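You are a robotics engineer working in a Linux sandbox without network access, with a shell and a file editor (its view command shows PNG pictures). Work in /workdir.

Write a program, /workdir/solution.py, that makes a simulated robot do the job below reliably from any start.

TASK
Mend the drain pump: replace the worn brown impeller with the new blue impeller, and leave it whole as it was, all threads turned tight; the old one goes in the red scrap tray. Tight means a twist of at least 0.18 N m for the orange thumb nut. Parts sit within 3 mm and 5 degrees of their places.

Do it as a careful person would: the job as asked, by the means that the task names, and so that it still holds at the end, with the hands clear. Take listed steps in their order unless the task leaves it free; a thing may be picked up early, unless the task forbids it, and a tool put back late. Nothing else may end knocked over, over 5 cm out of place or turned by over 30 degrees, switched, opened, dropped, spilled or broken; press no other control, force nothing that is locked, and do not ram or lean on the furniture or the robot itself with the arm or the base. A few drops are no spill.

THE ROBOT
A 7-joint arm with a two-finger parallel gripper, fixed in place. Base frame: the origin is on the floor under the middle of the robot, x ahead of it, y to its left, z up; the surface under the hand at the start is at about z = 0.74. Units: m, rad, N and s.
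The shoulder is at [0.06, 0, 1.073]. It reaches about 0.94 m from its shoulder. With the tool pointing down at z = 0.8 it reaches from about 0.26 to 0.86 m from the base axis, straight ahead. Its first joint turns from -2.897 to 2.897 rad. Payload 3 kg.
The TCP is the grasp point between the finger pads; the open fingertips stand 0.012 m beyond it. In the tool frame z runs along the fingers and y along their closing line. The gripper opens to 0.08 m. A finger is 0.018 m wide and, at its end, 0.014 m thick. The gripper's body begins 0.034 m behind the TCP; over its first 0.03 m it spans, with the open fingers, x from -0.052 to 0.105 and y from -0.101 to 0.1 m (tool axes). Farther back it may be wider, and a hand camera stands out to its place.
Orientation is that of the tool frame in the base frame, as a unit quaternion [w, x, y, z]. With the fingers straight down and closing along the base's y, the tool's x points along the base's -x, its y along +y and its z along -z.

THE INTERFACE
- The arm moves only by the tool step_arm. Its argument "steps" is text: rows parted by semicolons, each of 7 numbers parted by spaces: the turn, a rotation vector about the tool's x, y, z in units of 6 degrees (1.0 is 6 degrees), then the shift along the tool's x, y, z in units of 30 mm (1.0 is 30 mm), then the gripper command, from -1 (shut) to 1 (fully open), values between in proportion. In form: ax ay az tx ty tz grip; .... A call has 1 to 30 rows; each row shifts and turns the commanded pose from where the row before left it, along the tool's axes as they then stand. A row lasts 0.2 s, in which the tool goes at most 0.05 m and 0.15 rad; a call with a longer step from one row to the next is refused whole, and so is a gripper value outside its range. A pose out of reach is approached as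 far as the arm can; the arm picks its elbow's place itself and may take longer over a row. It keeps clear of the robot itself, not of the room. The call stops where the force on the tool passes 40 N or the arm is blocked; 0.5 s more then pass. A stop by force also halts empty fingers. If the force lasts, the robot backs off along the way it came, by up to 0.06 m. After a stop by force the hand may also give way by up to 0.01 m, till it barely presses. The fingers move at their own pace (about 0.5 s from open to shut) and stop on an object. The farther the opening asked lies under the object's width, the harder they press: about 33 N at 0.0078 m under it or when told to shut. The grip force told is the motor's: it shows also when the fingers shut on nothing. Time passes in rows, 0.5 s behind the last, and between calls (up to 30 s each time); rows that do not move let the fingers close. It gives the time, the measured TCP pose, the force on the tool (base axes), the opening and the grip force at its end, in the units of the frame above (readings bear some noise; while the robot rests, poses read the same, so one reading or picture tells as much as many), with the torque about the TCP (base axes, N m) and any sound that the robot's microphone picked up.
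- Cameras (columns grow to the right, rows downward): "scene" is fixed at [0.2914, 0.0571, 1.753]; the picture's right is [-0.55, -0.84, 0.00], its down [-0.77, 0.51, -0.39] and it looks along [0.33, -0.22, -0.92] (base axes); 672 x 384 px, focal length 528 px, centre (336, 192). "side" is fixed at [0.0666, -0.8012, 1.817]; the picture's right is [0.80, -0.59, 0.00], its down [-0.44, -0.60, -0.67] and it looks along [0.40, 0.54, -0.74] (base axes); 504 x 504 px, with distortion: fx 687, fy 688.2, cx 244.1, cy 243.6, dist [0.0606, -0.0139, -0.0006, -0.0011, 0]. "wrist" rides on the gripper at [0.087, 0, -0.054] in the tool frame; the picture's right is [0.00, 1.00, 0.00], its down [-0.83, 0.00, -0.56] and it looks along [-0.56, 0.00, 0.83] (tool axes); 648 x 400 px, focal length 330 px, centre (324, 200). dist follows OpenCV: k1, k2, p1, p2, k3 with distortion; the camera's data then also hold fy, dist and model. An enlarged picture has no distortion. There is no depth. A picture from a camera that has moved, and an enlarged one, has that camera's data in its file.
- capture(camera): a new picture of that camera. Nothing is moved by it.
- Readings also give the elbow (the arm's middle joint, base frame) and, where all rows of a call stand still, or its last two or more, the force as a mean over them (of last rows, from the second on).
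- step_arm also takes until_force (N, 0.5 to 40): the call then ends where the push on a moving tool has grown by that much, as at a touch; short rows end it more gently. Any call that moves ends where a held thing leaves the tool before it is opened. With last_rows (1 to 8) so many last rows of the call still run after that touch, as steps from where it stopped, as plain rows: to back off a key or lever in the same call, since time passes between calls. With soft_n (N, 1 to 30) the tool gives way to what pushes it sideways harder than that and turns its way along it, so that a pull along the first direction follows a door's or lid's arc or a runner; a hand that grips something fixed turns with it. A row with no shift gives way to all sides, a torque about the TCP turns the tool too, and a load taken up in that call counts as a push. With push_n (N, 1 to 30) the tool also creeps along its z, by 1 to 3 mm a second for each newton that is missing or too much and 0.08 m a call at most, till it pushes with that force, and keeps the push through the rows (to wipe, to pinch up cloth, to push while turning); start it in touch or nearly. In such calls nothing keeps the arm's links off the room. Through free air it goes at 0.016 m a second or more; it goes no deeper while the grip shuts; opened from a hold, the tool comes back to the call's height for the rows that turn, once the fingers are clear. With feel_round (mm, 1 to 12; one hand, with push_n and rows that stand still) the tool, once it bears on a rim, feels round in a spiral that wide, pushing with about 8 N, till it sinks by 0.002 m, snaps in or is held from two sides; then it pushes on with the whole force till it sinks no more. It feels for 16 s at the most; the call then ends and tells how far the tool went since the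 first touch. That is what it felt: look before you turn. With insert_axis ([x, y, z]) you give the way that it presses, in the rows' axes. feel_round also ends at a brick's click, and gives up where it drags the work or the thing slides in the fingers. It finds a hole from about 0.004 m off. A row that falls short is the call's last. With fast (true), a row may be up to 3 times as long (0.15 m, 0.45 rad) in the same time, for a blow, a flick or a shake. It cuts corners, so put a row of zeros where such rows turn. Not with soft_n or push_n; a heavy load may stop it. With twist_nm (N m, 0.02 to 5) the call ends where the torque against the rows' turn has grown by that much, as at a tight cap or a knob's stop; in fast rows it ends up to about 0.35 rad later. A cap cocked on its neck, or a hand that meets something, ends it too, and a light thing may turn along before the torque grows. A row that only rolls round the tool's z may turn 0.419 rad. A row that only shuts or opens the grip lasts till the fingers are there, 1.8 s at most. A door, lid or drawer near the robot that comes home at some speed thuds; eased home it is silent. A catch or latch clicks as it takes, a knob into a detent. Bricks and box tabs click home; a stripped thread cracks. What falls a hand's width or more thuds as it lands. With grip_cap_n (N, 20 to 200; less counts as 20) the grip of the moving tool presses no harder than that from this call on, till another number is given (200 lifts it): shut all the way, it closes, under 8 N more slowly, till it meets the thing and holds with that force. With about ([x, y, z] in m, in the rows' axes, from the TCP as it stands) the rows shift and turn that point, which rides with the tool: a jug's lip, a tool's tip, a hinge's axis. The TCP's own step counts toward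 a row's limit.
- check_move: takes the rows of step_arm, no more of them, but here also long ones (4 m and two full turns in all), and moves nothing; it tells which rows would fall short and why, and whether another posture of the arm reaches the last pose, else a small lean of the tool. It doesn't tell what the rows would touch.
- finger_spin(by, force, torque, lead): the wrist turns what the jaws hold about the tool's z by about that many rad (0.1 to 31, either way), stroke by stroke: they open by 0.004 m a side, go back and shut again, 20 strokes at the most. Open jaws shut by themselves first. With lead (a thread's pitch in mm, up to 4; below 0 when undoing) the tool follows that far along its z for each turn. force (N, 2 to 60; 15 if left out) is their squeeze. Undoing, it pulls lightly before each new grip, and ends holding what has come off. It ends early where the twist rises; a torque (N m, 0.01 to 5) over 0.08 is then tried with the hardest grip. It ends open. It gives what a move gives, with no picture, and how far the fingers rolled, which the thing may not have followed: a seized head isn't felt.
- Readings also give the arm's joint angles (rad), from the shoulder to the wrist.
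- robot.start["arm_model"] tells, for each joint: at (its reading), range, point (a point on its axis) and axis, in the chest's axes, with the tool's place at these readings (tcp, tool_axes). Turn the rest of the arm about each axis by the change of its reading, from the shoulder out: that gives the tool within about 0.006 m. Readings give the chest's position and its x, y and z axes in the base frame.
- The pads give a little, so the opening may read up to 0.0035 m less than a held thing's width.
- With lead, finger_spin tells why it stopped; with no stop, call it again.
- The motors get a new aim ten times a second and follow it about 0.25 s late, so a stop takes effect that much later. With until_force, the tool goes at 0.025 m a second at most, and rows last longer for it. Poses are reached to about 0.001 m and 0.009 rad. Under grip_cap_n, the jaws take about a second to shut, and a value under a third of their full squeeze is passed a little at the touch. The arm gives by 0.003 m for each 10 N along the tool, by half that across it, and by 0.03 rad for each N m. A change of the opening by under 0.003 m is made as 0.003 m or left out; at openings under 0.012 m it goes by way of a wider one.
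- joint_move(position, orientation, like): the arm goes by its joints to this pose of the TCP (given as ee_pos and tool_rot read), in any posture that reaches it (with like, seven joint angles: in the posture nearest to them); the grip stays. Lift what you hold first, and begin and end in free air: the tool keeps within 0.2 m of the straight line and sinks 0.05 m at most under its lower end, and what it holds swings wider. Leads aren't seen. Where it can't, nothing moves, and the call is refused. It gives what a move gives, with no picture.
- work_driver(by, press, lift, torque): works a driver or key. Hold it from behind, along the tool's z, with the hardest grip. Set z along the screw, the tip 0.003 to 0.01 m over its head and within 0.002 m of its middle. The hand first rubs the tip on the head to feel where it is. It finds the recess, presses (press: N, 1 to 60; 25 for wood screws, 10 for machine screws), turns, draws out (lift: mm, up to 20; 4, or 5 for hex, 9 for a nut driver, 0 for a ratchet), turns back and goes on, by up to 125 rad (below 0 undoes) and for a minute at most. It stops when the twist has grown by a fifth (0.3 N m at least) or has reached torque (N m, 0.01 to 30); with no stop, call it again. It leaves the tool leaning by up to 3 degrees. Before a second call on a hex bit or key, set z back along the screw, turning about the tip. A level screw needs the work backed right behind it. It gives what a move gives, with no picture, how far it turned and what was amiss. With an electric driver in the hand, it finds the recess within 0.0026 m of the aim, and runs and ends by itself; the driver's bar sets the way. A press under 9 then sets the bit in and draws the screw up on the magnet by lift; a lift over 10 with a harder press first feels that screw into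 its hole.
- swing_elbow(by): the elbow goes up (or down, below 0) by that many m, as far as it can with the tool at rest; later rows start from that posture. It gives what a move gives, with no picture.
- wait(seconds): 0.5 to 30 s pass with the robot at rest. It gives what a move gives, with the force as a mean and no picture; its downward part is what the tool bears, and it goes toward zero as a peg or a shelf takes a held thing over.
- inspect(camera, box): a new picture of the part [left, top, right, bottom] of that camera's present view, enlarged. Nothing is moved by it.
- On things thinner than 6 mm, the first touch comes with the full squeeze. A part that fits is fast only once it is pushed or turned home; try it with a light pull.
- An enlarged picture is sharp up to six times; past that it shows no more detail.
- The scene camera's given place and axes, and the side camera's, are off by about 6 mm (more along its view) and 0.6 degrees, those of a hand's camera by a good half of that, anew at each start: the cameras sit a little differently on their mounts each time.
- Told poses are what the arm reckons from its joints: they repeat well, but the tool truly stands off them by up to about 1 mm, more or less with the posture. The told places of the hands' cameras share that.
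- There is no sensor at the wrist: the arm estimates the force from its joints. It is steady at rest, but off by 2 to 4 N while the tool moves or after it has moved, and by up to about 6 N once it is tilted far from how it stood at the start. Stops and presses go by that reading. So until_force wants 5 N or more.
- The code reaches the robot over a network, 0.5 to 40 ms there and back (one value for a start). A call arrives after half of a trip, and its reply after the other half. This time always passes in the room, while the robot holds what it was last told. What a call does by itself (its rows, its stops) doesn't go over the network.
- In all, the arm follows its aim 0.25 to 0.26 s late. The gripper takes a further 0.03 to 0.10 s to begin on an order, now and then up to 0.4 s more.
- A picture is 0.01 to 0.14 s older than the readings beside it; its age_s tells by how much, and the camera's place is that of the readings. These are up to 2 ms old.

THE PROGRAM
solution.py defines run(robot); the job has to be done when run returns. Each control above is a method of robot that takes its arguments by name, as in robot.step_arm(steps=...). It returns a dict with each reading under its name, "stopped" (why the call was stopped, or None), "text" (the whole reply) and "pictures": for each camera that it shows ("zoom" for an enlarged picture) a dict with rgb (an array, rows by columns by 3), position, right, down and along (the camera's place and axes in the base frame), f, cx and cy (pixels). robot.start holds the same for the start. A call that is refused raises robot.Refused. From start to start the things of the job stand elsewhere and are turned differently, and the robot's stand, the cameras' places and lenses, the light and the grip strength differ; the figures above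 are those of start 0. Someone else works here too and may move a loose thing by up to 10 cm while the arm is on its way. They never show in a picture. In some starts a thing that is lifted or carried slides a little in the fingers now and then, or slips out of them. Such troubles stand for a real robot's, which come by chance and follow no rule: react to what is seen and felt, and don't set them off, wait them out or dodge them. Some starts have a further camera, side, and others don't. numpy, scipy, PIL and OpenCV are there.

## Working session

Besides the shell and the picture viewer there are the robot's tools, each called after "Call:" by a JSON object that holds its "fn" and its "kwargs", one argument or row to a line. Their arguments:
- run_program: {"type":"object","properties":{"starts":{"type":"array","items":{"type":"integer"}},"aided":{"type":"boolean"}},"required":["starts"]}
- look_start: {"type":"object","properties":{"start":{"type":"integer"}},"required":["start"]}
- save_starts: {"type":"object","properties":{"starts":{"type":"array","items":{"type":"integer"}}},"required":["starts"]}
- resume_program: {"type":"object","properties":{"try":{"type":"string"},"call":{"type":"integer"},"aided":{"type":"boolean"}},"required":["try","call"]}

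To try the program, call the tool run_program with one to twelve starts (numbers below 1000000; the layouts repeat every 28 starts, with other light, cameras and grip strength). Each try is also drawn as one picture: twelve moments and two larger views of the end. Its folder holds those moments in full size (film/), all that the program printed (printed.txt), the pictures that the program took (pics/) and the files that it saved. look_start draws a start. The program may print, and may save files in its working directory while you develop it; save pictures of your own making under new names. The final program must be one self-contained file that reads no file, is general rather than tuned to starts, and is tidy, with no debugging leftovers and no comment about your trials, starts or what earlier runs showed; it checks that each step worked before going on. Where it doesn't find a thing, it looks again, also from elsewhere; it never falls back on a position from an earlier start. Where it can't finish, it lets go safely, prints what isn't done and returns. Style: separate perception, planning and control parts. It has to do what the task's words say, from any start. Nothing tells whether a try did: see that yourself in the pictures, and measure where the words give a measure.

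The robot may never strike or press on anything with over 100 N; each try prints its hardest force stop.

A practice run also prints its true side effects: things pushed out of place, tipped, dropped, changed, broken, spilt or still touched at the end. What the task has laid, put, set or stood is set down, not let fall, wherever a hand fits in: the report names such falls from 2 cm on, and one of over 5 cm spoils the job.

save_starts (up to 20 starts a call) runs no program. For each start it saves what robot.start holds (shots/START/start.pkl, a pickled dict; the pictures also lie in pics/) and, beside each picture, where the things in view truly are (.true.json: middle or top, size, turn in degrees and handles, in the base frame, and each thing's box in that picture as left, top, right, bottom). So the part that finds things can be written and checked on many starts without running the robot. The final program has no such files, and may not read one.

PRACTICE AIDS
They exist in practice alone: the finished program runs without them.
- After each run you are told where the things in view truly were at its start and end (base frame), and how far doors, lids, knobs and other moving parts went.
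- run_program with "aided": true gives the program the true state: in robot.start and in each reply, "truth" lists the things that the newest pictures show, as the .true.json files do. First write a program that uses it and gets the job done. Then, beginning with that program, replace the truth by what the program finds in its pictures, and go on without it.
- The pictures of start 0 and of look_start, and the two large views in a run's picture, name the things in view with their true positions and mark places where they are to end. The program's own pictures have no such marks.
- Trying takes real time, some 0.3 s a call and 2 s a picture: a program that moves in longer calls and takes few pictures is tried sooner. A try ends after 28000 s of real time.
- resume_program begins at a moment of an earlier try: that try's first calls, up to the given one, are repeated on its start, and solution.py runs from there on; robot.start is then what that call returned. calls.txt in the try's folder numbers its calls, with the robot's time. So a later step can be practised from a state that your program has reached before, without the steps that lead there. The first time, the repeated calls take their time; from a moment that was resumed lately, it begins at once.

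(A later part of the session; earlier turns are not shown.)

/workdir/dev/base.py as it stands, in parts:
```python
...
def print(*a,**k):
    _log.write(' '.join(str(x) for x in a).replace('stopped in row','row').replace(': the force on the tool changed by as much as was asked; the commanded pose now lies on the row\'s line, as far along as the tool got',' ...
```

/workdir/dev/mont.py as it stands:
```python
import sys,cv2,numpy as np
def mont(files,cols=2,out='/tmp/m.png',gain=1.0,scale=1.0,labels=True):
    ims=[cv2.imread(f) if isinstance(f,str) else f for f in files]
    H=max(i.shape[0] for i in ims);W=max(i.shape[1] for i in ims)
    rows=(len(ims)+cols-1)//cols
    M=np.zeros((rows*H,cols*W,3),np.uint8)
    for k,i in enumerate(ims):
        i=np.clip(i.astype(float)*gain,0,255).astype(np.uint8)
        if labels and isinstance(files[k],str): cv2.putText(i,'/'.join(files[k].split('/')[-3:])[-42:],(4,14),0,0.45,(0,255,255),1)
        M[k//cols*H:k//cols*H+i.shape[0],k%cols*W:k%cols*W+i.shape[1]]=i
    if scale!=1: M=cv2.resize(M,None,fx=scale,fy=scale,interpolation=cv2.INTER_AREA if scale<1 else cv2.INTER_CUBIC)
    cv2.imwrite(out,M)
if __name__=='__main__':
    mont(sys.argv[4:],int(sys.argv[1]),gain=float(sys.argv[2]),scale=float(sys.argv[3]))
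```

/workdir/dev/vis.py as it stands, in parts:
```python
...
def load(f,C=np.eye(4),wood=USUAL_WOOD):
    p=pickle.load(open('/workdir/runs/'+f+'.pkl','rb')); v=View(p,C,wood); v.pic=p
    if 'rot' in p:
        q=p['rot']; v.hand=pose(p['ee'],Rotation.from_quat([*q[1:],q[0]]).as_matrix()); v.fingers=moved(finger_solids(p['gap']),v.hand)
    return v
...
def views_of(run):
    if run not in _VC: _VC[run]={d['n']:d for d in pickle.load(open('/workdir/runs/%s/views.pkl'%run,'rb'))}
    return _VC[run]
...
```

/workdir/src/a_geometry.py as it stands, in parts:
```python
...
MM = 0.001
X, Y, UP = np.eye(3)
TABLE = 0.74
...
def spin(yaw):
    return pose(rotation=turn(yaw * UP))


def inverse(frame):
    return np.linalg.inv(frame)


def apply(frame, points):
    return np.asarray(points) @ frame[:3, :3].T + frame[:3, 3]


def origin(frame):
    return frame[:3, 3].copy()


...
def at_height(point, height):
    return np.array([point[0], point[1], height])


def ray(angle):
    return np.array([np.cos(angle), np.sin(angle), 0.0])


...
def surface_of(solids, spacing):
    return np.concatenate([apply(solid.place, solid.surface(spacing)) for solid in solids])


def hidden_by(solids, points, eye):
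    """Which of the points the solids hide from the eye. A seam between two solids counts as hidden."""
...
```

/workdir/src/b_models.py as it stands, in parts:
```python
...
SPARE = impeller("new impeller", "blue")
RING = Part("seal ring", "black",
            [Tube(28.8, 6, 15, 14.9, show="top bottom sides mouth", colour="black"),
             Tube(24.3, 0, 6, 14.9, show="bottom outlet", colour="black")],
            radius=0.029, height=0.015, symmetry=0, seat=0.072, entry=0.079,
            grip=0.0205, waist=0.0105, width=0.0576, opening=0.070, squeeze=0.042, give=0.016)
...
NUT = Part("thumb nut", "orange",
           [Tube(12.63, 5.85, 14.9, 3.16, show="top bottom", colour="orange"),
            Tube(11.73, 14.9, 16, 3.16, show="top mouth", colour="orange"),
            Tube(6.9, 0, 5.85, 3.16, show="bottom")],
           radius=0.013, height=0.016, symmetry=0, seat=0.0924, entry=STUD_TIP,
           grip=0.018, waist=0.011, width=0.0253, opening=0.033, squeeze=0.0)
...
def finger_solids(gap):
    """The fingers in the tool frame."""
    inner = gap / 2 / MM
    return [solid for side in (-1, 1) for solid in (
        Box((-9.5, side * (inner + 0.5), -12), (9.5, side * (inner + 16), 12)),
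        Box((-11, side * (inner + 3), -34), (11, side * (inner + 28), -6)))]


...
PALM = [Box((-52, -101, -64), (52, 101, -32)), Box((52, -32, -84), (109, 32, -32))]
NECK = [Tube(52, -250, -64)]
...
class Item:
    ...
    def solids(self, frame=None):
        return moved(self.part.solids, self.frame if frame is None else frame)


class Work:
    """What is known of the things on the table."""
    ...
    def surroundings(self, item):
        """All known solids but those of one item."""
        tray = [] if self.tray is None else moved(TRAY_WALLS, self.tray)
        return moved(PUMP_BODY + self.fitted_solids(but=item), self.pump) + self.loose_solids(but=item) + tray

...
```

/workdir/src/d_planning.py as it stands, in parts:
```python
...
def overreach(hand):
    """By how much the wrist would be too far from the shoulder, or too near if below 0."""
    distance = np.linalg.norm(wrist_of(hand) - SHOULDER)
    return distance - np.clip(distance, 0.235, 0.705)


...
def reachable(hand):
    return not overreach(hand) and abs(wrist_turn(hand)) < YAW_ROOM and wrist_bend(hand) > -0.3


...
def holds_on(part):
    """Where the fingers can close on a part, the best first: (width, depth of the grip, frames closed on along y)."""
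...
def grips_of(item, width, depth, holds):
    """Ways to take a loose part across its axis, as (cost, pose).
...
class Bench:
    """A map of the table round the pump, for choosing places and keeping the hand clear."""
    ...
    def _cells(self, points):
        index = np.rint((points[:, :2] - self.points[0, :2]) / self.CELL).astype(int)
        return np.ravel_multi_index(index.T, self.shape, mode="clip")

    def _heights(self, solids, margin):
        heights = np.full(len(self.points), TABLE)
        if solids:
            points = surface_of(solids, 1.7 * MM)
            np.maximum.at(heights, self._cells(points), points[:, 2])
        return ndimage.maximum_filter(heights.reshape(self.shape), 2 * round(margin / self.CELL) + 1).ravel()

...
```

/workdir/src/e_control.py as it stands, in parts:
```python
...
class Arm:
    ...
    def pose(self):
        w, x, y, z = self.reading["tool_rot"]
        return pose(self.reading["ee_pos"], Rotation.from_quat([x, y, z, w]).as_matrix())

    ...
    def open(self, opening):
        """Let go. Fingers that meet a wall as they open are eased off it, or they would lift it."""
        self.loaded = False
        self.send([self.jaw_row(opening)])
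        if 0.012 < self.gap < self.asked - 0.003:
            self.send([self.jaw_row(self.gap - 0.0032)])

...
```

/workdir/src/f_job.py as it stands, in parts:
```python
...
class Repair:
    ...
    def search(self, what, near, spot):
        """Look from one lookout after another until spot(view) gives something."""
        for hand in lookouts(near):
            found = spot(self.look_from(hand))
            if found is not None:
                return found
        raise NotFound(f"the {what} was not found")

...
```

```bash
cd /workdir && ls shots | head -40 | tr '\n' ' '; python3 - <<'E'
import pickle,numpy as np
np.set_printoptions(precision=3,suppress=True,linewidth=200)
s=pickle.load(open('shots/10/start.pkl','rb'))
print(s.keys()); m=s['arm_model']
for k,v in m.items(): print(k,np.array(v) if not isinstance(v,str) else v)
print(s['joint angles'],s['elbow'],s['ee_pos'],s['chest position'],s['chest axes'])
E
grep -h 'short' runs/0[23]*/log.txt | cut -c1-330 | awk '{$1="";$2="";print}' | grep -o 'STOP.*\|row.*' | sort | uniq -c | sort -rn | head -12
```

```text
0 1 10 11 12 13 14 15 16 17 18 19 2 20 21 22 23 24 25 26 27 3 4 5 6 7 8 9 dict_keys(['stopped', 'text', 't', 'ee_pos', 'tool_rot', 'ft_force', 'moment', 'finger_gap', 'grip_force', 'joint angles', 'elbow', 'chest position', 'chest axes', 'pictures', 'arm_model'])
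at [ 0.67  -0.36   0.996  2.191  0.328  1.174  1.504]
range [[-2.862  2.862]
 [-1.728  1.728]
 [-2.862  2.862]
 [ 0.105  3.037]
 [-2.862  2.862]
 [-0.576  3.124]
 [-3.648  2.077]]
point [[ 0.06   0.     0.   ]
 [ 0.06   0.     0.   ]
 [-0.027 -0.069  0.296]
 [-0.037  0.011  0.311]
 [-0.038  0.396  0.235]
 [-0.038  0.396  0.235]
 [-0.033  0.484  0.128]]
axis [[ 0.     0.     1.   ]
 [-0.621  0.784  0.   ]
 [-0.276 -0.219  0.936]
 [-0.953 -0.061 -0.296]
 [ 0.061  0.92  -0.388]
 [-0.998  0.067  0.001]
 [-0.002 -0.001 -1.   ]]
slides [False False False False False False False]
tcp [-0.033  0.484  0.028]
tool_axes [[-1.     0.     0.002]
 [ 0.     1.    -0.001]
 [-0.002 -0.001 -1.   ]]
[0.67, -0.361, 0.995, 2.19, 0.328, 1.175, 1.504] [-0.037, 0.011, 1.3849] [-0.0327, 0.4838, 1.1006] [-0.0001, -0.0001, 1.0729] [[1.0, -0.0004, 0.0], [0.0004, 1.0, 0.0], [0.0, 0.0, 1.0]]
     63 row 1 (row 1: joint 1, 3, 4 at its end (1 is at the shoulder); short by 0.039 m and 0.052 rad)
     58 row 1 (row 1: joint 1, 3, 4 at its end (1 is at the shoulder); short by 0.027 m and 0.14 rad)
     57 row 1 (row 1: joint 1, 3, 4 at its end (1 is at the shoulder); short by 0.038 m and 0.052 rad)
     53 row 1 (row 1: the arm would meet the robot's body; short by 0.029 m and 0.0 rad)
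     50 row 1 (row 1: the arm would meet the robot's body; short by 0.018 m and 0.105 rad)
     45 row 1 (row 1: joint 1, 3, 4 at its end (1 is at the shoulder); short by 0.037 m and 0.105 rad)
     40 row 1 (row 1: joint 1, 3, 4 at its end (1 is at the shoulder); short by 0.037 m and 0.052 rad)
     40 row 1 (row 1: joint 1, 3, 4 at its end (1 is at the shoulder); short by 0.02 m and 0.14 rad)
     40 row 1 (row 1: joint 1, 3, 4 at its end (1 is at the shoulder); short by 0.018 m and 0.14 rad)
     36 row 1 (row 1: joint 1, 3, 4 at its end (1 is at the shoulder); short by 0.037 m and 0.07 rad)
     35 row 1 (row 1: joint 1, 3, 4 at its end (1 is at the shoulder); short by 0.036 m and 0.14 rad)
     34 row 1 (row 1: joint 1, 3, 4 at its end (1 is at the shoulder); short by 0.037 m and 0.087 rad)
```

```bash
cd /workdir && cat src/c_perception.py
```

```text
# =============================================================================
# Perception
# =============================================================================

# Colours are measured against the table's wood, which takes out the camera's cast: ranges of
# hue (degrees) and saturation in the plane of log(red / green) and log(blue / green), and of
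# log brightness.
COLOURS = {
    "wood": ((-180, 180), (0, 0.075), (-1.2, 0.7)),
    "orange": ((-70, -16), (0.33, 3), (-2.8, 0.8)),
    "red": ((-20, 22), (0.38, 3), (-2.4, 0.5)),
    "blue": ((103, 152), (0.45, 3), (-3, 0.3)),
    "grey": ((102, 145), (0.1, 0.38), (-2.3, 0.15)),
    "black": ((-180, 180), (0, 0.35), (-5, -0.95)),
    "brown": ((-75, -25), (0.12, 0.5), (-2.8, -0.15)),
}
USUAL_WOOD = np.array([0.11, -0.21, 4.6])
SEARCH_SPAN = 0.12      # a missing part is sought this far to each side of a point


class Fit(NamedTuple):
    frame: np.ndarray
    edges: float        # share of the model's visible edges that the picture shows
    colour: float       # share of its visible surface that has the right colour

    @property
    def good(self):
        return self.edges > 0.58 and self.score > 1.0

    @property
    def score(self):
        return self.edges + self.colour


class View:
    """A picture with its camera."""

    def __init__(self, picture, correction=np.eye(4), wood=USUAL_WOOD):
        axes = np.stack([picture["right"], picture["down"], picture["along"]], 1)
        self.told = pose(picture["position"], Rotation.from_matrix(axes).as_matrix())
        self.frame = self.told @ correction
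        self.focal = picture["f"]
        self.centre = np.array([picture["cx"], picture["cy"]]) - 0.5
        self.rgb = np.asarray(picture["rgb"], np.float32)
        self.size = np.array(self.rgb.shape[1::-1])
        self.wood = wood
        self.hand, self.gap, self.fingers = None, None, []
        self._masks = {}

    def add_hand(self, hand, gap):
        self.hand, self.gap, self.fingers = hand, gap, moved(finger_solids(gap), hand)

    @property
    def eye(self):
        return origin(self.frame)

    @cached_property
    def tone(self):
        return cv2.GaussianBlur(np.log(self.rgb + 15), (0, 0), 0.8)

    @cached_property
    def hues(self):
        red, green, blue = cv2.split(np.log(cv2.GaussianBlur(self.rgb, (0, 0), 1.0) + 4))
        return np.dstack([red - green, blue - green, (red + green + blue) / 3])

    def mask(self, colour):
        if colour not in self._masks:
            red, blue, light = cv2.split(self.hues - self.wood)
            measures = np.degrees(np.arctan2(blue, red)), np.hypot(red, blue), light
            self._masks[colour] = np.all([(low <= value) & (value <= high)
                                          for value, (low, high) in zip(measures, COLOURS[colour])], 0)
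        return self._masks[colour]

    def project(self, points):
        local = apply(inverse(self.frame), points)
        return local[..., :2] / np.maximum(local[..., 2:], 1e-3) * self.focal + self.centre

    def ground(self, pixel, height):
        sight = self.frame[:3, :3] @ np.r_[(np.asarray(pixel) - self.centre) / self.focal, 1]
        return self.eye + sight * (height - self.eye[2]) / min(sight[2], -0.05)

    def scale(self, point):
        """Pixels to a metre at the point."""
        return self.focal / np.linalg.norm(point - self.eye)

    def inside(self, pixels, margin=3):
        return np.all((pixels > margin) & (pixels < self.size - 1 - margin), -1)

    def sees(self, points, blockers):
        return self.inside(self.project(points)) & ~hidden_by(blockers + self.fingers, points, self.eye)

    def sample(self, image, pixels):
        index = np.rint(pixels).astype(int)
        return image[np.clip(index[..., 1], 0, self.size[1] - 1), np.clip(index[..., 0], 0, self.size[0] - 1)]

    def sample_shifted(self, image, points, shifts):
        """The image's values at each point (rows) moved by each shift (columns)."""
        lens = np.c_[self.focal * np.eye(3, 2), np.r_[0, 0, 1]]
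        lens[2, :2] = self.centre
        into = self.frame[:3, :3] @ lens
        points, shifts = np.float32((points - self.eye) @ into), np.float32(shifts @ into)
        u, v, depth = (points[:, axis, None] + shifts[:, axis] for axis in range(3))
        return cv2.remap(image, u / depth, v / depth, cv2.INTER_NEAREST)


def outline(view, solids, blockers, spacing):
    """Visible edge points of the solids, with the edges' normals in the picture."""
    pieces = [(apply(solid.place, points), along @ solid.place[:3, :3].T) for solid in solids
              for points, along in solid.edges(apply(inverse(solid.place), view.eye), spacing)]
    points, along = (np.concatenate(column) for column in zip(*pieces))
    seen = view.sees(points, solids + blockers)
    points, along = points[seen], along[seen]
    tangents = unit(view.project(points + 1e-4 * along) - view.project(points))
    return points, tangents[:, ::-1] * [1, -1]


def patches(view, solids, blockers, spacing):
    """Visible surface points of the solids, by colour."""
    for colour in sorted({solid.colour for solid in solids if solid.colour}):
        points = surface_of([solid for solid in solids if solid.colour == colour], spacing)
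        yield colour, points[view.sees(points, solids + blockers)]


def colour_hits(view, solids, blockers):
    return np.concatenate([view.sample(view.mask(colour), view.project(points))
                           for colour, points in patches(view, solids, blockers, 3 * MM)])


def match_edges(view, solids, blockers, reach):
    """Seek each edge point across its edge.

    Returns the points, the way each has to move, how far, and how clear the edge is.
    """
    points, normals = outline(view, solids, blockers, 1.5 * MM)
    if len(points) < 20:
        return points[:0], points[:0], np.zeros(0), np.zeros(0)
    pixels = view.project(points)
    span = max(2.0, reach * view.scale(points.mean(0)))
    steps = np.arange(-np.ceil(span) - 1, np.ceil(span) + 1.1, 0.5)
    profiles = 0
    for aside in (-1.5, 0, 1.5):
        start = pixels + aside * normals[:, ::-1] * [1, -1]
        spots = (start[:, None] + normals[:, None] * steps[:, None]).astype(np.float32)
        profiles += cv2.remap(view.tone, spots, None, cv2.INTER_CUBIC, borderMode=cv2.BORDER_REPLICATE) / 3
    slopes = np.linalg.norm(profiles[:, 2:] - profiles[:, :-2], axis=2)
    before, here, after, steps = slopes[:, :-2], slopes[:, 1:-1], slopes[:, 2:], steps[2:-2]
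    peaks = (here >= after) & (here > before)
    best = np.argmax(peaks * np.sqrt(here) * np.exp(-0.85 * (steps / span) ** 2), 1)
    before, here, after = (values[np.arange(len(best)), best] for values in (before, here, after))
    offsets = steps[best] + 0.25 * np.clip((before - after) / (before - 2 * here + after - 1e-9), -2, 2)
    clarity = np.clip((here - 0.012) / 0.06, 0, 1) * peaks.any(1)
    depth = (points - view.eye) @ view.frame[:3, 2]
    ways = np.c_[normals, -np.sum(normals * (pixels - view.centre), 1) / view.focal] @ view.frame[:3, :3].T
    return points, ways, offsets * depth / view.focal, clarity


def robust_step(jacobian, misses, clarity, reach, so_far):
    """One Gauss-Newton step for unknowns that are scaled to a unit prior."""
    step = np.zeros(len(so_far))
    for width in (0.7, 0.4, 0.3):
        weights = clarity / (1 + ((misses - jacobian @ step) / (width * reach)) ** 2) / MM ** 2
        normal = jacobian.T @ (jacobian * weights[:, None]) + np.eye(len(step))
        step = np.linalg.solve(normal, jacobian.T @ (weights * misses) - so_far)
    return step


def freedom(shift, rotation=(0, 0, 0), axes=np.eye(3)):
    """How far a frame may be off along and about three axes: one twist in each row."""
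    return np.kron(np.eye(2), axes.T) * np.r_[shift, rotation][:, None]


def twisted(frame, twist):
    return shifted(turned(frame, twist[3:], origin(frame)), twist[:3])


ON_TABLE = freedom((0.01, 0.01, 0), (0, 0, 0.2))
ANY_HEIGHT = freedom((0.01, 0.01, 0.01), (0, 0, 0.2))
ANY_WAY = freedom((0.01, 0.01, 0.01), (0.3, 0.3, 0.3))
REACHES = np.array([3, 2, 1.4, 1, 0.8, 0.7]) * MM
WIDE_REACHES = np.r_[np.array([6, 5, 4]) * MM, REACHES, REACHES[-1]]


def judge(views, model, frame, blockers):
    solids, found = moved(model, frame), []
    for view in views:
        _, _, misses, clarity = match_edges(view, solids, blockers, REACHES[-1])
        found += list((np.abs(misses) < max(0.55 * MM, 0.9 / view.scale(origin(frame)))) & (clarity > 0.15))
    hits = np.concatenate([colour_hits(view, solids, blockers) for view in views])
    return Fit(frame, float(np.mean(found)) if found else 0.0, float(hits.mean()) if len(hits) >= 10 else 1.0)


def refine(views, model, frame, free, blockers=(), reaches=REACHES):
    """Move the model within its freedom until its edges lie on those of the pictures."""
    blockers, start, state = list(blockers), frame, np.zeros(len(free))
    for reach in reaches:
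        matches = [match_edges(view, moved(model, frame), blockers, reach) for view in views]
        points, ways, misses, clarity = (np.concatenate(column) for column in zip(*matches))
        jacobian = np.c_[ways, np.cross(points - origin(frame), ways)] @ free.T
        state += robust_step(jacobian, misses, clarity, reach, state)
        frame = twisted(start, state @ free)
    return judge(views, model, frame, blockers)


def edge_maps(view, blur, count=12):
    """For each of several directions, how clearly each pixel lies on an edge across that direction."""
    smooth = cv2.GaussianBlur(view.tone, (0, 0), blur)
    dx, dy = (1.25 * blur * cv2.Sobel(smooth, cv2.CV_32F, *order, ksize=1) for order in ((1, 0), (0, 1)))
    straight, slanting = np.sum(dx * dx - dy * dy, -1), np.sum(2 * dx * dy, -1)
    contrasts = [np.sqrt(np.maximum(straight * np.cos(angle) + slanting * np.sin(angle), 0))
                 for angle in 2 * np.pi * np.arange(count) / count]
    return [np.float32(contrast / (contrast + 0.2)) for contrast in contrasts]


def ratings(view, model, frames, shifts, blockers, blur):
    """How well each frame (rows) at each shift (columns) matches the blurred edges and the colours."""
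    maps = edge_maps(view, max(0.8, blur * view.scale(origin(frames[0]))))
    masks = {solid.colour: np.float32(view.mask(solid.colour)) for solid in model if solid.colour}
    scores = np.zeros((len(frames), len(shifts)))
    for score, frame in zip(scores, frames):
        solids = moved(model, frame)
        points, normals = outline(view, solids, blockers, 4 * MM)
        if len(points) < 8:
            continue
        directions = np.rint(np.arctan2(normals[:, 1], normals[:, 0]) / np.pi * len(maps)).astype(int) % len(maps)
        for direction in set(directions):
            score += view.sample_shifted(maps[direction], points[directions == direction], shifts).sum(0)
        score *= 2 / len(points)
        for colour, points in patches(view, solids, blockers, 5 * MM):
            if len(points):
                score += view.sample_shifted(masks[colour], points, shifts).mean(0) / len(masks)
    return scores


def scan(views, model, frames, shifts, blockers=(), blur=1.2 * MM):
    """The best of the frames, each tried at all the shifts."""
    scores = sum(ratings(view, model, frames, shifts, list(blockers), blur) for view in views)
    frame, shift = np.unravel_index(np.argmax(scores), scores.shape)
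    return shifted(frames[frame], shifts[shift])


def level_shifts(span, step=2.5 * MM):
    return lattice(spread(-span, span, step), spread(-span, span, step), [0.0])


def spins(frame, symmetry, step=0.1):
    """The frame turned about its own axis to each angle that looks different."""
    if not symmetry:
        return [frame]
    return [frame @ spin(yaw) for yaw in spread(-np.pi / symmetry, np.pi / symmetry, step)]


def blobs(view, colour, height, least, most):
    """Middles of the patches of a colour whose area, lying at that height, is in a range."""
    mask = cv2.morphologyEx(view.mask(colour).astype(np.uint8), cv2.MORPH_OPEN, np.ones((2, 2), np.uint8))
    _, _, stats, middles = cv2.connectedComponentsWithStats(mask)
    points = []
    for area, middle in zip(stats[1:, cv2.CC_STAT_AREA], middles[1:]):
        point = view.ground(middle, height)
        depth = (point - view.eye) @ view.frame[:3, 2]
        area *= depth ** 3 / view.focal ** 2 / np.linalg.norm(point - view.eye)
        if least < area < most and depth < 1.5:
            points.append(point)
    return points


def best_of(fits):
    return max(fits, key=lambda fit: fit.score, default=None)


def spot_pump(view, model, nuts):
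    """The pump's pose anywhere in a picture, sought from the colour of its nuts, or else of its coil."""
    if nuts:
        colour, anchor = "orange", origin(nuts[0].seat) + 0.012 * UP
    else:
        colour, anchor = "red", np.array([0, -0.045, 0.036])
    fits = []
    for point in blobs(view, colour, TABLE + anchor[2], 1.5e-4, 2.5e-3)[:12]:
        frames = [pose(point) @ spin(yaw) @ pose(-anchor) for yaw in spread(-np.pi, np.pi, 0.1)]
        first = refine([view], model, scan([view], model, frames, level_shifts(5 * MM)), ANY_HEIGHT)
        fits += [refine([view], model, first.frame @ spin(yaw), ANY_HEIGHT) for yaw in np.radians([0, 120, 240])]
        if best_of(fits).edges > 0.8:
            break
    fit = best_of(fit for fit in fits if fit.good and fit.edges > 0.7 and abs(fit.frame[2, 3] - TABLE) < 0.04)
    if fit is None:
        return None
    middle = origin(fit.frame) + 0.06 * UP
    return pose(at_height(view.ground(view.project(middle), TABLE + 0.06), TABLE), fit.frame[:3, :3])


def track(view, model, frame, span, blockers=(), symmetry=0):
    """A model that lies near a known pose, at the same height and tilt."""
    fit = refine([view], model, frame, ON_TABLE, blockers)
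    if fit.edges < 0.8:
        start = scan([view], model, spins(frame, symmetry), level_shifts(span), blockers)
        fit = best_of([fit, refine([view], model, start, ON_TABLE, blockers)])
    return fit


def on_seat(view, part, seat, blockers):
    """A part that is on the axis of its seat, but may stand higher or askew."""
    shifts = lattice([0.0], [0.0], spread(0, 0.01, 2 * MM))
    start = scan([view], part.solids, spins(seat, part.symmetry), shifts, blockers)
    free = freedom((0.0004, 0.0004, 0.003), (0.02, 0.02, 0.1))
    return best_of(refine([view], part.solids, frame, free, blockers) for frame in (seat, start))


def in_fingers(view, model, frame, hand):
    """A held model, which may have slid along the pads or swung between them.

    One picture tells the distance only roughly, so the known place across the fingers is kept
    unless the model has plainly moved.
    """
    axes = hand[:3, :3]
    fit = refine([view], model, frame, freedom((0.0002, 0.0005, 0.003), (0.015, 0.02, 0.03), axes))
    stayed = fit.good and np.linalg.norm(origin(fit.frame) - origin(frame)) < 1.5 * MM
    if stayed and fit.edges > 0.8:
        return fit
    free = freedom((0.002, 0.0005, 0.003), (0.015, 0.05, 0.03), axes)
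    shifts = lattice(spread(-0.008, 0.008, 2 * MM), [0.0], spread(-0.004, 0.012, 2 * MM)) @ axes.T
    frames = [turned(frame, angle * axes[:, 1], origin(hand)) for angle in spread(-0.6, 0.6, 0.15)]
    slid = best_of(refine([view], model, start, free) for start in (fit.frame, scan([view], model, frames, shifts)))
    return fit if stayed and fit.score > slid.score - 0.1 else slid


def attitudes(step=0.35):
    """Rotations that point an axis every way."""
    return [turn(tilt * ray(angle)) for tilt in spread(0, np.pi, step)
            for angle in np.linspace(0, 2 * np.pi, 1 + int(2 * np.pi * np.sin(tilt) / step), endpoint=False)]


def coloured_places(views, part, centre, twins):
    """Places round a centre that have the part's colour in all the views, but for one in which they may be hidden."""
    size = min(part.radius, 0.03)
    across = spread(-SEARCH_SPAN, SEARCH_SPAN, np.clip(size / 5, 3 * MM, 5 * MM))
    places = at_height(centre, TABLE) + lattice(across, across, spread(0.006, 0.14, across[1] - across[0]))
    shares = []
    for view in views:
        box = int(1.4 * size * view.scale(centre))
        pixels = view.project(places)
        shares.append(view.sample(cv2.blur(np.float32(view.mask(part.colour)), (box, box)), pixels)
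                      * view.inside(pixels))
    shares = np.sort(shares, 0)[1]
    for twin in twins:
        shares[np.linalg.norm(places - twin, axis=1) < 1.7 * part.radius] = 0
    best = np.argsort(-shares)[:8000]
    return places[best[shares[best] > max(0.12, 0.35 * shares.max())]]


def judge_singly(views, model, frame, blockers):
    """Like judge, but from afar: each picture may be a pixel or two out, and the worst one does not count."""
    fits = [refine([view], model, frame, freedom((0.001, 0.001, 0), axes=view.frame[:3, :3]), blockers, REACHES[2:])
            for view in views]
    fits = sorted(fits, key=lambda fit: fit.edges)[1:]
    return Fit(frame, np.mean([fit.edges for fit in fits]), np.mean([fit.colour for fit in fits]))


def clearance(part, frame):
    """Height of a part's lowest point above the table."""
    return apply(frame, surface_of(part.solids, 3 * MM))[:, 2].min() - TABLE


def in_any_pose(views, part, places, blockers):
    """A part that lies any way up with its middle at one of the places."""
    def fit_from(frame):
        return refine(views, part.solids, frame, ANY_WAY, blockers, WIDE_REACHES)

    def merit(fit):
        """Heights are rough from afar, so a pose may reach a little into the table."""
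        depth = max(-clearance(part, fit.frame), 0)
        return fit.score - 15 * depth - 10 * (depth > 8 * MM)

    centre = np.median(places, 0)
    frames = [pose(centre, rotation) @ pose(-part.middle) for rotation in attitudes()]
    scores = sum(ratings(view, part.core, frames, places - centre, [], 2 * MM) for view in views)
    nudges = lattice(*[spread(-0.004, 0.004, 2 * MM)] * 3)
    fits = []
    for index in np.argsort(-scores.max(1))[:10]:
        frame = shifted(frames[index], places[np.argmax(scores[index])] - centre)
        fits.append(fit_from(scan(views, part.solids, spins(frame, part.symmetry, 0.15), nudges, blockers, 2 * MM)))
    fit = max(fits, key=merit)
    overturned = turned(fit.frame, np.pi * fit.frame[:3, 0], apply(fit.frame, part.waist * UP))
    fit = max(fit, fit_from(overturned), key=merit)
    if merit(fit) < 0:
        return None
    if fit.good:
        return fit
    fit = judge_singly(views, part.solids, fit.frame, blockers)
    return fit if fit.good and fit.edges > 0.72 else None


def levelled(frame):
    """The frame set exactly upright on a support if it is nearly so."""
    height = min(TABLE + SUPPORTS, key=lambda height: abs(height - frame[2, 3]))
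    if tilt_of(frame) > 0.06 or abs(height - frame[2, 3]) > 2 * MM:
        return frame
    return pose(at_height(origin(frame), height)) @ spin(bearing(frame[:3, 0]))


def rough_offsets(views, model, frame):
    """The level shift of a model and the shift of the camera on its mount that best explain each view's own fit."""
    shifts = lattice(*[spread(-0.021, 0.021, 3 * MM)] * 3)
    fits = [refine([view], model, scan([view], model, [frame], shifts, blur=2 * MM), ANY_HEIGHT) for view in views]
    effects = np.vstack([np.c_[np.eye(3, 2), -view.frame[:3, :3]] for view in views])
    offsets = np.linalg.lstsq(effects, np.ravel([origin(fit.frame) - origin(frame) for fit in fits]), rcond=None)[0]
    return np.r_[offsets[:2], 0], offsets[2:]


def calibrate(views, model, frame):
    """The error in the hand camera's told place, and the pose of a model, from several views of it."""
    free = freedom((0.01, 0.01, 0.0003), (0, 0, 0.2))
    mount = freedom((0.004, 0.004, 0.005), (0.008, 0.008, 0.008))
    model_shift, camera_shift = rough_offsets(views, model, frame)
    first_frame, first_correction = shifted(frame, model_shift), pose(camera_shift)
    frame, correction, state = first_frame, first_correction, np.zeros(12)
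    for reach in WIDE_REACHES[2:]:
        rows = []
        for view in views:
            view.frame = view.told @ correction
            points, ways, misses, clarity = match_edges(view, moved(model, frame), [], reach)
            axes = view.frame[:3, :3]
            rows.append((np.c_[np.c_[ways, np.cross(points - origin(frame), ways)] @ free.T,
                               -np.c_[ways @ axes, np.cross(points - view.eye, ways) @ axes] @ mount.T],
                         misses, clarity))
        state += robust_step(*(np.concatenate(column) for column in zip(*rows)), reach, state)
        frame, correction = twisted(first_frame, state[:6] @ free), twisted(first_correction, state[6:] @ mount)
    return correction, frame


def wood_colour(view, middle):
    """The colour of the table round a point on it."""
    points = np.array([middle + radius * ray(angle) for radius in (0.12, 0.14, 0.16)
                       for angle in spread(0, 2 * np.pi, 0.05)])
    pixels = view.project(points[view.sees(points, [])])
    return np.median(view.sample(view.hues, pixels), 0)


def bare_table(view):
    """Where the picture shows the table's top. The floor has a like hue, but is darker and beyond an edge."""
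    sharp = ndimage.binary_dilation(np.linalg.norm(np.gradient(view.tone.mean(2)), axis=0) > 0.055)
    labels, count = ndimage.label(view.mask("wood") & ~sharp)
    regions = np.arange(count + 1)
    light = ndimage.mean(view.hues[..., 2], labels, regions) - view.wood[2]
    table = (regions > 0) & (np.bincount(labels.ravel()) > 1500) & (light > -0.45)
    return ndimage.binary_closing(table[labels], iterations=2)


def scrap_tray(view):
    """The frame of the red tray's floor, with x along its length, if the picture shows all of it."""
    _, labels, stats, middles = cv2.connectedComponentsWithStats(view.mask("red").astype(np.uint8))
    for label in 1 + np.argsort(-stats[1:, cv2.CC_STAT_AREA])[:4]:
        hull = cv2.convexHull(cv2.findNonZero((labels == label).astype(np.uint8)))[:, 0]
        covered = cv2.fillConvexPoly(np.zeros(labels.shape, np.uint8), hull, 1) > 0
        plan = view.ground(middles[label], TABLE) + level_shifts(0.13, 1.5 * MM)
        for height in (0, TRAY_HEIGHT):
            plan = plan[view.sample(covered, view.project(plan + height * UP))]
        if len(plan) < 100 or not view.inside(hull, 1).all():
            continue
        middle, sides, angle = cv2.minAreaRect(plan[:, :2].astype(np.float32))
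        if 0.1 < min(sides) < 0.13 and 0.12 < max(sides) < 0.15:
            yaw = np.radians(angle) + (np.pi / 2 if sides[1] > sides[0] else 0)
            return pose(at_height(middle, TABLE + TRAY_FLOOR)) @ spin(yaw)
    return None


def see_pump(work, view):
    """Bring the pump's pose up to date. The cover and the ring have play, so they only guide the fit."""
    blockers = work.load_solids(view.hand) + work.loose_solids()
    fit = track(view, work.pump_model(), work.pump, 0.01, blockers)
    if fit.edges < 0.58:
        return False
    blockers += moved(work.fitted_solids((COVER, RING, WORN, SPARE)), fit.frame)
    model = PUMP_BODY + work.fitted_solids((NUT,))
    work.pump = refine([view], model, fit.frame, ON_TABLE, blockers, REACHES[2:]).frame
    return True


def see_seated(work, view, item):
    """Whether an item stands straight over its seat; if so, its height is noted."""
    seat = work.seat(item)
    fit = on_seat(view, item.part, seat, work.surroundings(item))
    if not fit.good or flat_distance(origin(fit.frame), origin(seat)) > 2 * MM or tilt_of(fit.frame) > 0.06:
        return False
    item.fitted, item.height = True, fit.frame[2, 3] - seat[2, 3]
    item.frame = pose(origin(fit.frame)) @ spin(bearing(fit.frame[:3, 0]))
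    return True


def see_between_fingers(work, view, item):
    """Place a fitted item more finely from close by, keeping the height that was seen from above."""
    free = freedom((0.001, 0.001, 0.0001), (0, 0, 0.05))
    fit = refine([view], item.part.solids, item.frame, free, work.surroundings(item), REACHES[1:])
    if fit.good:
        item.frame = fit.frame
    return fit.good


def see_loose(work, view, item, span):
    fit = track(view, item.part.solids, item.frame, span, work.surroundings(item), item.part.symmetry)
    if fit.good:
        item.frame = fit.frame
    return fit.good


def see_standing(work, view, item, point):
    """Whether an item stands upright near a point. One picture does not tell whether it is in a tray."""
    start = pose(at_height(point, TABLE + TRAY_FLOOR / 2))
    fit = track(view, item.part.solids, start, 0.015, work.surroundings(item), item.part.symmetry)
    if fit.good and fit.edges > 0.7:
        item.frame = fit.frame
    return item.frame is not None


def see_on_approach(work, above, close, item):
    """Place a loose item between the fingers. Together with the picture from above, its height shows too."""
    if not see_loose(work, close, item, 0.005):
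        return False
    fit = refine([above, close], item.part.solids, item.frame, ANY_HEIGHT, work.surroundings(item), WIDE_REACHES[2:])
    if fit.edges > 0.7:
        item.frame = levelled(fit.frame)
    return see_loose(work, close, item, 0.005)


def see_load(work, view):
    """Bring the held item's place in the fingers up to date."""
    item = work.held
    solids = item.part.solids
    if item.part is RING:
        squash = np.diag([1, min(1, view.gap / item.part.width), 1, 1])
        solids = moved(solids, inverse(item.grip) @ squash @ item.grip)
    fit = in_fingers(view, solids, view.hand @ item.grip, view.hand)
    if fit.good:
        item.grip = inverse(view.hand) @ fit.frame
    return fit.good


def see_bare(work, view, place, colour):
    """Whether a place for the held item shows the ground's colour. Mere slivers tell nothing against it."""
    radius = work.held.part.radius + 0.006
    offsets = level_shifts(radius, 3 * MM)
    points = place + offsets[np.linalg.norm(offsets, axis=1) <= radius]
    load = [solid for shift in lattice(*[[-2 * MM, 2 * MM]] * 3) for solid in work.load_solids(view.hand @ pose(shift))]
    seen = view.sees(points, load + work.surroundings(work.held))
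    return seen.mean() < 0.25 or view.sample(view.mask(colour), view.project(points[seen])).mean() > 0.8


def see_anywhere(work, views, item, centre):
    """Find an item near a point in whatever pose, from views from several sides."""
    places = coloured_places(views, item.part, centre, work.twins(item))
    fit = in_any_pose(views, item.part, places, work.surroundings(item)) if len(places) else None
    if fit:
        gap = clearance(item.part, fit.frame)
        item.frame = levelled(shifted(fit.frame, -gap * UP) if gap < 3 * MM else fit.frame)
    return bool(fit)


def candidates(work, view, item):
    """Patches of an item's colour and size that are not its twins."""
    part = item.part
    area = np.pi * part.radius ** 2
    return [point for point in blobs(view, part.colour, TABLE + part.middle[2], 0.12 * area, 3 * area)
            if all(flat_distance(view.ground(view.project(point), twin[2]), twin) > 0.012 for twin in work.twins(item))]
```

```bash
cd /workdir && cat > /tmp/drops.py <<'E'
exec(open('/workdir/dev/vis.py').read())
import os
out=[]
for f in sorted(glob.glob('runs/0[123]*/log.txt')):
    run=f.split('/')[1]; L=open(f).read().split('\n'); last=None
    for k,l in enumerate(L):
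        m=re.search(r'c(\d+) EXAMINE (.*) True \[(\S+) (\S+) (\S+) y(\S+) t(\S+)\]',l)
        if not m: continue
        p=np.array([float(m.group(i)) for i in (3,4,5)])/1000
        if last is not None and np.linalg.norm(p-last)<0.004: continue
        last=p
        try: d=views_of(run)[int(m.group(1))]
        except Exception as e: continue
        q=apply(inverse(d['pump']),p)*1000
        if np.hypot(*q[:2])>150: continue
        plans=[x.split('PLAN')[1][:14] for x in L[k:k+14] if 'PLAN' in x]
        fr=[x[2] for x in d['fits'] if x[0]=='in_any_pose']
        print(run,m.group(1),m.group(2),np.round(q),'r%.0f'%np.hypot(*q[:2]),'t',m.group(7),plans)
        if fr: out.append((run,int(m.group(1)),m.group(2),fr[-1]))
pickle.dump(out,open('/tmp/drops.pkl','wb'))
E
python3 /tmp/drops.py
```

```text
017_start1 430 new impeller [-136.   46.    0.] r143 t 0.0 [" 0.03 ('at', a", " 0.03 ('at', a"]
017_start13 341 seal ring [ 0.  1. 72.] r1 t 0.5 []
017_start2 339 seal ring [ 0. -0. 71.] r0 t 0.6 []
017_start6 345 seal ring [-0.  1. 70.] r1 t 0.7 []
017_start8 342 seal ring [ 0. -0. 72.] r0 t 0.3 []
020_start10 210 thumb nut [ 70. -28.  10.] r75 t 4.5 [' 0.041 None 0.', ' 0.033 None 0.']
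020_start11 209 thumb nut [ 46. -25. 128.] r52 t 174.4 [" 0.041 ('at', ", " 0.041 ('at', "]
020_start11 391 cover [-44. -97.   4.] r106 t 8.1 [" 0.044 ('at', ", " 0.044 ('at', "]
020_start11 455 seal ring [104. -11.   0.] r105 t 3.7 [" 0.074 ('at', ", " 0.074 ('at', "]
020_start15 130 thumb nut [  8.  10. 126.] r12 t 1.8 [" 0.041 ('at', ", " 0.041 ('at', "]
020_start17 402 worn impeller [ 79. -97.  21.] r125 t 115.7 [' 0.03 None 0.3', ' 0.022 None 0.']
020_start20 500 seal ring [ 11. 113.   0.] r113 t 0.0 [" 0.074 ('at', ", " 0.074 ('at', "]
020_start22 283 thumb nut [ 36. -82.   0.] r90 t 0.0 [" 0.041 ('at', ", " 0.041 ('at', "]
020_start5 356 seal ring [-1.  0. 72.] r1 t 1.9 []
020_start5 449 new impeller [-47.  31.   8.] r56 t 0.0 [" 0.03 ('at', a", " 0.03 ('at', a"]
020_start7 212 thumb nut [ 26. -78.   0.] r82 t 0.0 [" 0.041 ('at', ", " 0.041 ('at', "]
020_start7 478 new impeller [-134.  -35.    0.] r138 t 0.0 [" 0.03 ('at', a"]
020_start8 408 new impeller [-58.  86.   4.] r103 t 11.9 [" 0.03 ('at', a"]
024_start12 27 cover [ -15. -132.   39.] r133 t 179.9 [' 0.044 None 0.', ' 0.036 None 0.', " 0.037 ('at', ", ' 0.044 None 0.']
025_start17 27 worn impeller [ 79. -97.  21.] r125 t 115.7 [' 0.03 None 0.3', ' 0.022 None 0.', " 0.06 ('at', a", ' 0.03 None 0.3']
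026_start36 439 seal ring [-106.   91.   -0.] r139 t 0.0 [" 0.074 ('at', "]
026_start55 445 seal ring [-87. -12.   3.] r88 t 14.9 [" 0.074 ('at', ", " 0.074 ('at', "]
032_start61 319 seal ring [-116.   57.   -0.] r130 t 0.0 [" 0.074 ('at', ", " 0.074 ('at', "]
032_start63 405 seal ring [-85. -12.   8.] r86 t 19.2 [" 0.074 ('at', "]
032_start64 427 seal ring [-48.  67.   9.] r82 t 21.3 [' 0.074 None 0.', ' 0.066 None 0.']
032_start66 633 thumb nut [ 51. -60.   8.] r79 t 0.0 [' 0.041 None 0.', ' 0.033 None 0.']
032_start67 315 seal ring [ 0. -0. 72.] r0 t 0.8 []
```

```bash
cd /workdir && cat > /tmp/mc.py <<'E'
exec(open('/workdir/dev/vis.py').read())
rng=np.random.default_rng(0)
def scene(part):
    w=Work(); w.pump=pose((0,0,TABLE))
    if part is NUT: it=w.nuts[2]; w.nuts[1].fitted=bool(rng.integers(2)); w.worn.fitted=False
    elif part is RING:
        it=w.ring
        for n in w.nuts+[w.cover]: n.fitted=False
    else:
        it=w.spare
        for n in w.nuts+[w.cover,w.ring,w.worn]: n.fitted=False
    it.fitted=False
    return w,it
def inside(solids,P):
    return hidden_by(solids,P,None) 
def contains(solids,P):
    hit=np.zeros(len(P),bool)
    for s in solids:
        q=apply(inverse(s.place),P)
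        if isinstance(s,Tube):
            r=np.hypot(q[:,0],q[:,1]); hit|=(r<s.radius)&(r>=s.bore)&(q[:,2]>s.low)&(q[:,2]<s.high)
        else: hit|=np.all((q>s.low)&(q<s.high),1)
    return hit
def sample(part):
    while True:
        w,it=scene(part)
        r=rng.uniform(0.04,0.115); a=rng.uniform(0,2*np.pi); p=r*ray(a)
        foot={NUT:0.007,RING:0.024}.get(part,0.022)
        on=abs(p[0])<0.08 and abs(p[1])<0.065
        it.frame=pose(at_height(p,TABLE+(0.008 if on else 0)))
        if not contains(w.surroundings(it),surface_of(it.solids(),3*MM)+0.0005*UP).any(): return w,it
if __name__=='__main__':
  b=Bench(np.zeros(3)); b.bare[:]=True
  for part in (NUT,RING,SPARE):
    res=[]
    for n in range(40):
        w,it=sample(part); close=b._heights(w.surroundings(it),2.5*MM); hands=[]
        taken=surface_of(it.solids(),2*MM)
        for width,depth,holds in holds_on(part):
            opening=width+0.008
            body=PALM+finger_solids(opening)
            shape = np.r_[surface_of(PALM, 6 * MM), surface_of(finger_solids(opening), 4 * MM), surface_of(NECK, 0.012)]
            for cost,hand in grips_of(it,width,depth,holds):
                P=apply(hand,shape)
                if np.all(P[:,2]>close[b._cells(P)]+2*MM) and not hidden_by(body, apply(inverse(hand), taken), 100 * UP).any(): hands.append(hand)
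        ok=[];ok2=[]
        for dist in (0.48,0.55,0.62,0.7):
            for yaw in np.radians(np.arange(0,360,30)):
                T=pose((0.06+dist,0,0))@spin(yaw)
                ok.append(any(reachable(T@h) for h in hands))
                ok2.append(any(not overreach(T@h) for h in hands))
        res.append((np.linalg.norm(origin(it.frame)[:2])*1000,len(hands),np.mean(ok),np.mean(ok2)))
    res=np.array(res); print(part.name,'geom',np.mean(res[:,1]>0),'now',res[:,2].mean(),'any wrist',res[:,3].mean())
    res=res[np.argsort(res[:,0])]; print(' '.join('%d:%d/%.1f'%tuple(x[:3]) for x in res))
E
time python3 /tmp/mc.py
```

```text
thumb nut geom 0.725 now 0.53125 any wrist 0.6328125
44:0/0.0 50:3/0.5 51:0/0.0 54:0/0.0 57:0/0.0 60:0/0.0 62:14/0.6 65:9/0.5 67:1/0.4 67:2/0.4 69:5/0.5 71:9/0.5 72:0/0.0 73:0/0.0 76:17/0.6 77:7/0.6 80:6/0.4 82:0/0.0 82:0/0.0 83:0/0.0 85:32/0.9 88:47/0.8 88:0/0.0 94:10/0.8 103:20/0.8 104:36/0.9 104:27/0.7 104:23/0.8 106:35/0.9 106:106/0.9 109:49/0.9 109:75/1.0 109:37/0.8 110:64/0.9 110:67/0.9 111:125/0.9 111:114/0.9 111:86/0.9 112:57/0.8 114:61/0.8
seal ring geom 0.975 now 0.796875 any wrist 0.8895833333333332
56:0/0.0 67:31/0.8 68:30/0.8 69:20/0.7 69:5/0.5 70:3/0.4 71:36/0.8 73:41/0.8 75:48/0.9 76:49/0.9 76:32/0.8 76:11/0.6 76:11/0.6 78:20/0.6 78:57/0.9 79:20/0.7 80:26/0.7 82:28/0.7 84:36/0.8 85:32/0.7 89:28/0.7 91:32/0.8 92:51/0.9 93:42/0.8 98:70/0.8 99:82/0.9 99:33/0.9 102:108/1.0 104:46/0.9 104:95/1.0 106:83/1.0 108:127/1.0 109:137/1.0 110:74/0.9 110:75/0.9 111:136/1.0 112:116/1.0 113:38/0.8 113:109/1.0 114:150/1.0
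new impeller geom 0.95 now 0.8427083333333334 any wrist 0.8869791666666667
50:0/0.0 56:17/0.6 56:0/0.0 61:47/0.8 62:49/0.8 63:47/0.8 68:59/0.8 71:73/0.9 72:24/0.6 72:59/0.8 73:93/0.9 77:94/0.9 79:105/0.9 79:103/0.9 80:90/0.9 81:119/0.9 82:83/0.8 84:119/0.9 85:139/0.9 86:139/0.9 86:119/0.9 87:125/0.9 88:73/0.9 91:145/0.9 93:89/0.9 95:153/0.9 99:123/0.9 101:136/0.9 102:146/0.9 104:168/1.0 105:206/0.9 106:179/1.0 107:214/1.0 107:151/0.9 108:227/1.0 109:228/1.0 110:202/1.0 111:199/0.9 112:242/1.0 114:263/1.0
real	1m13.154s
user	1m10.653s
sys	0m0.100s
```

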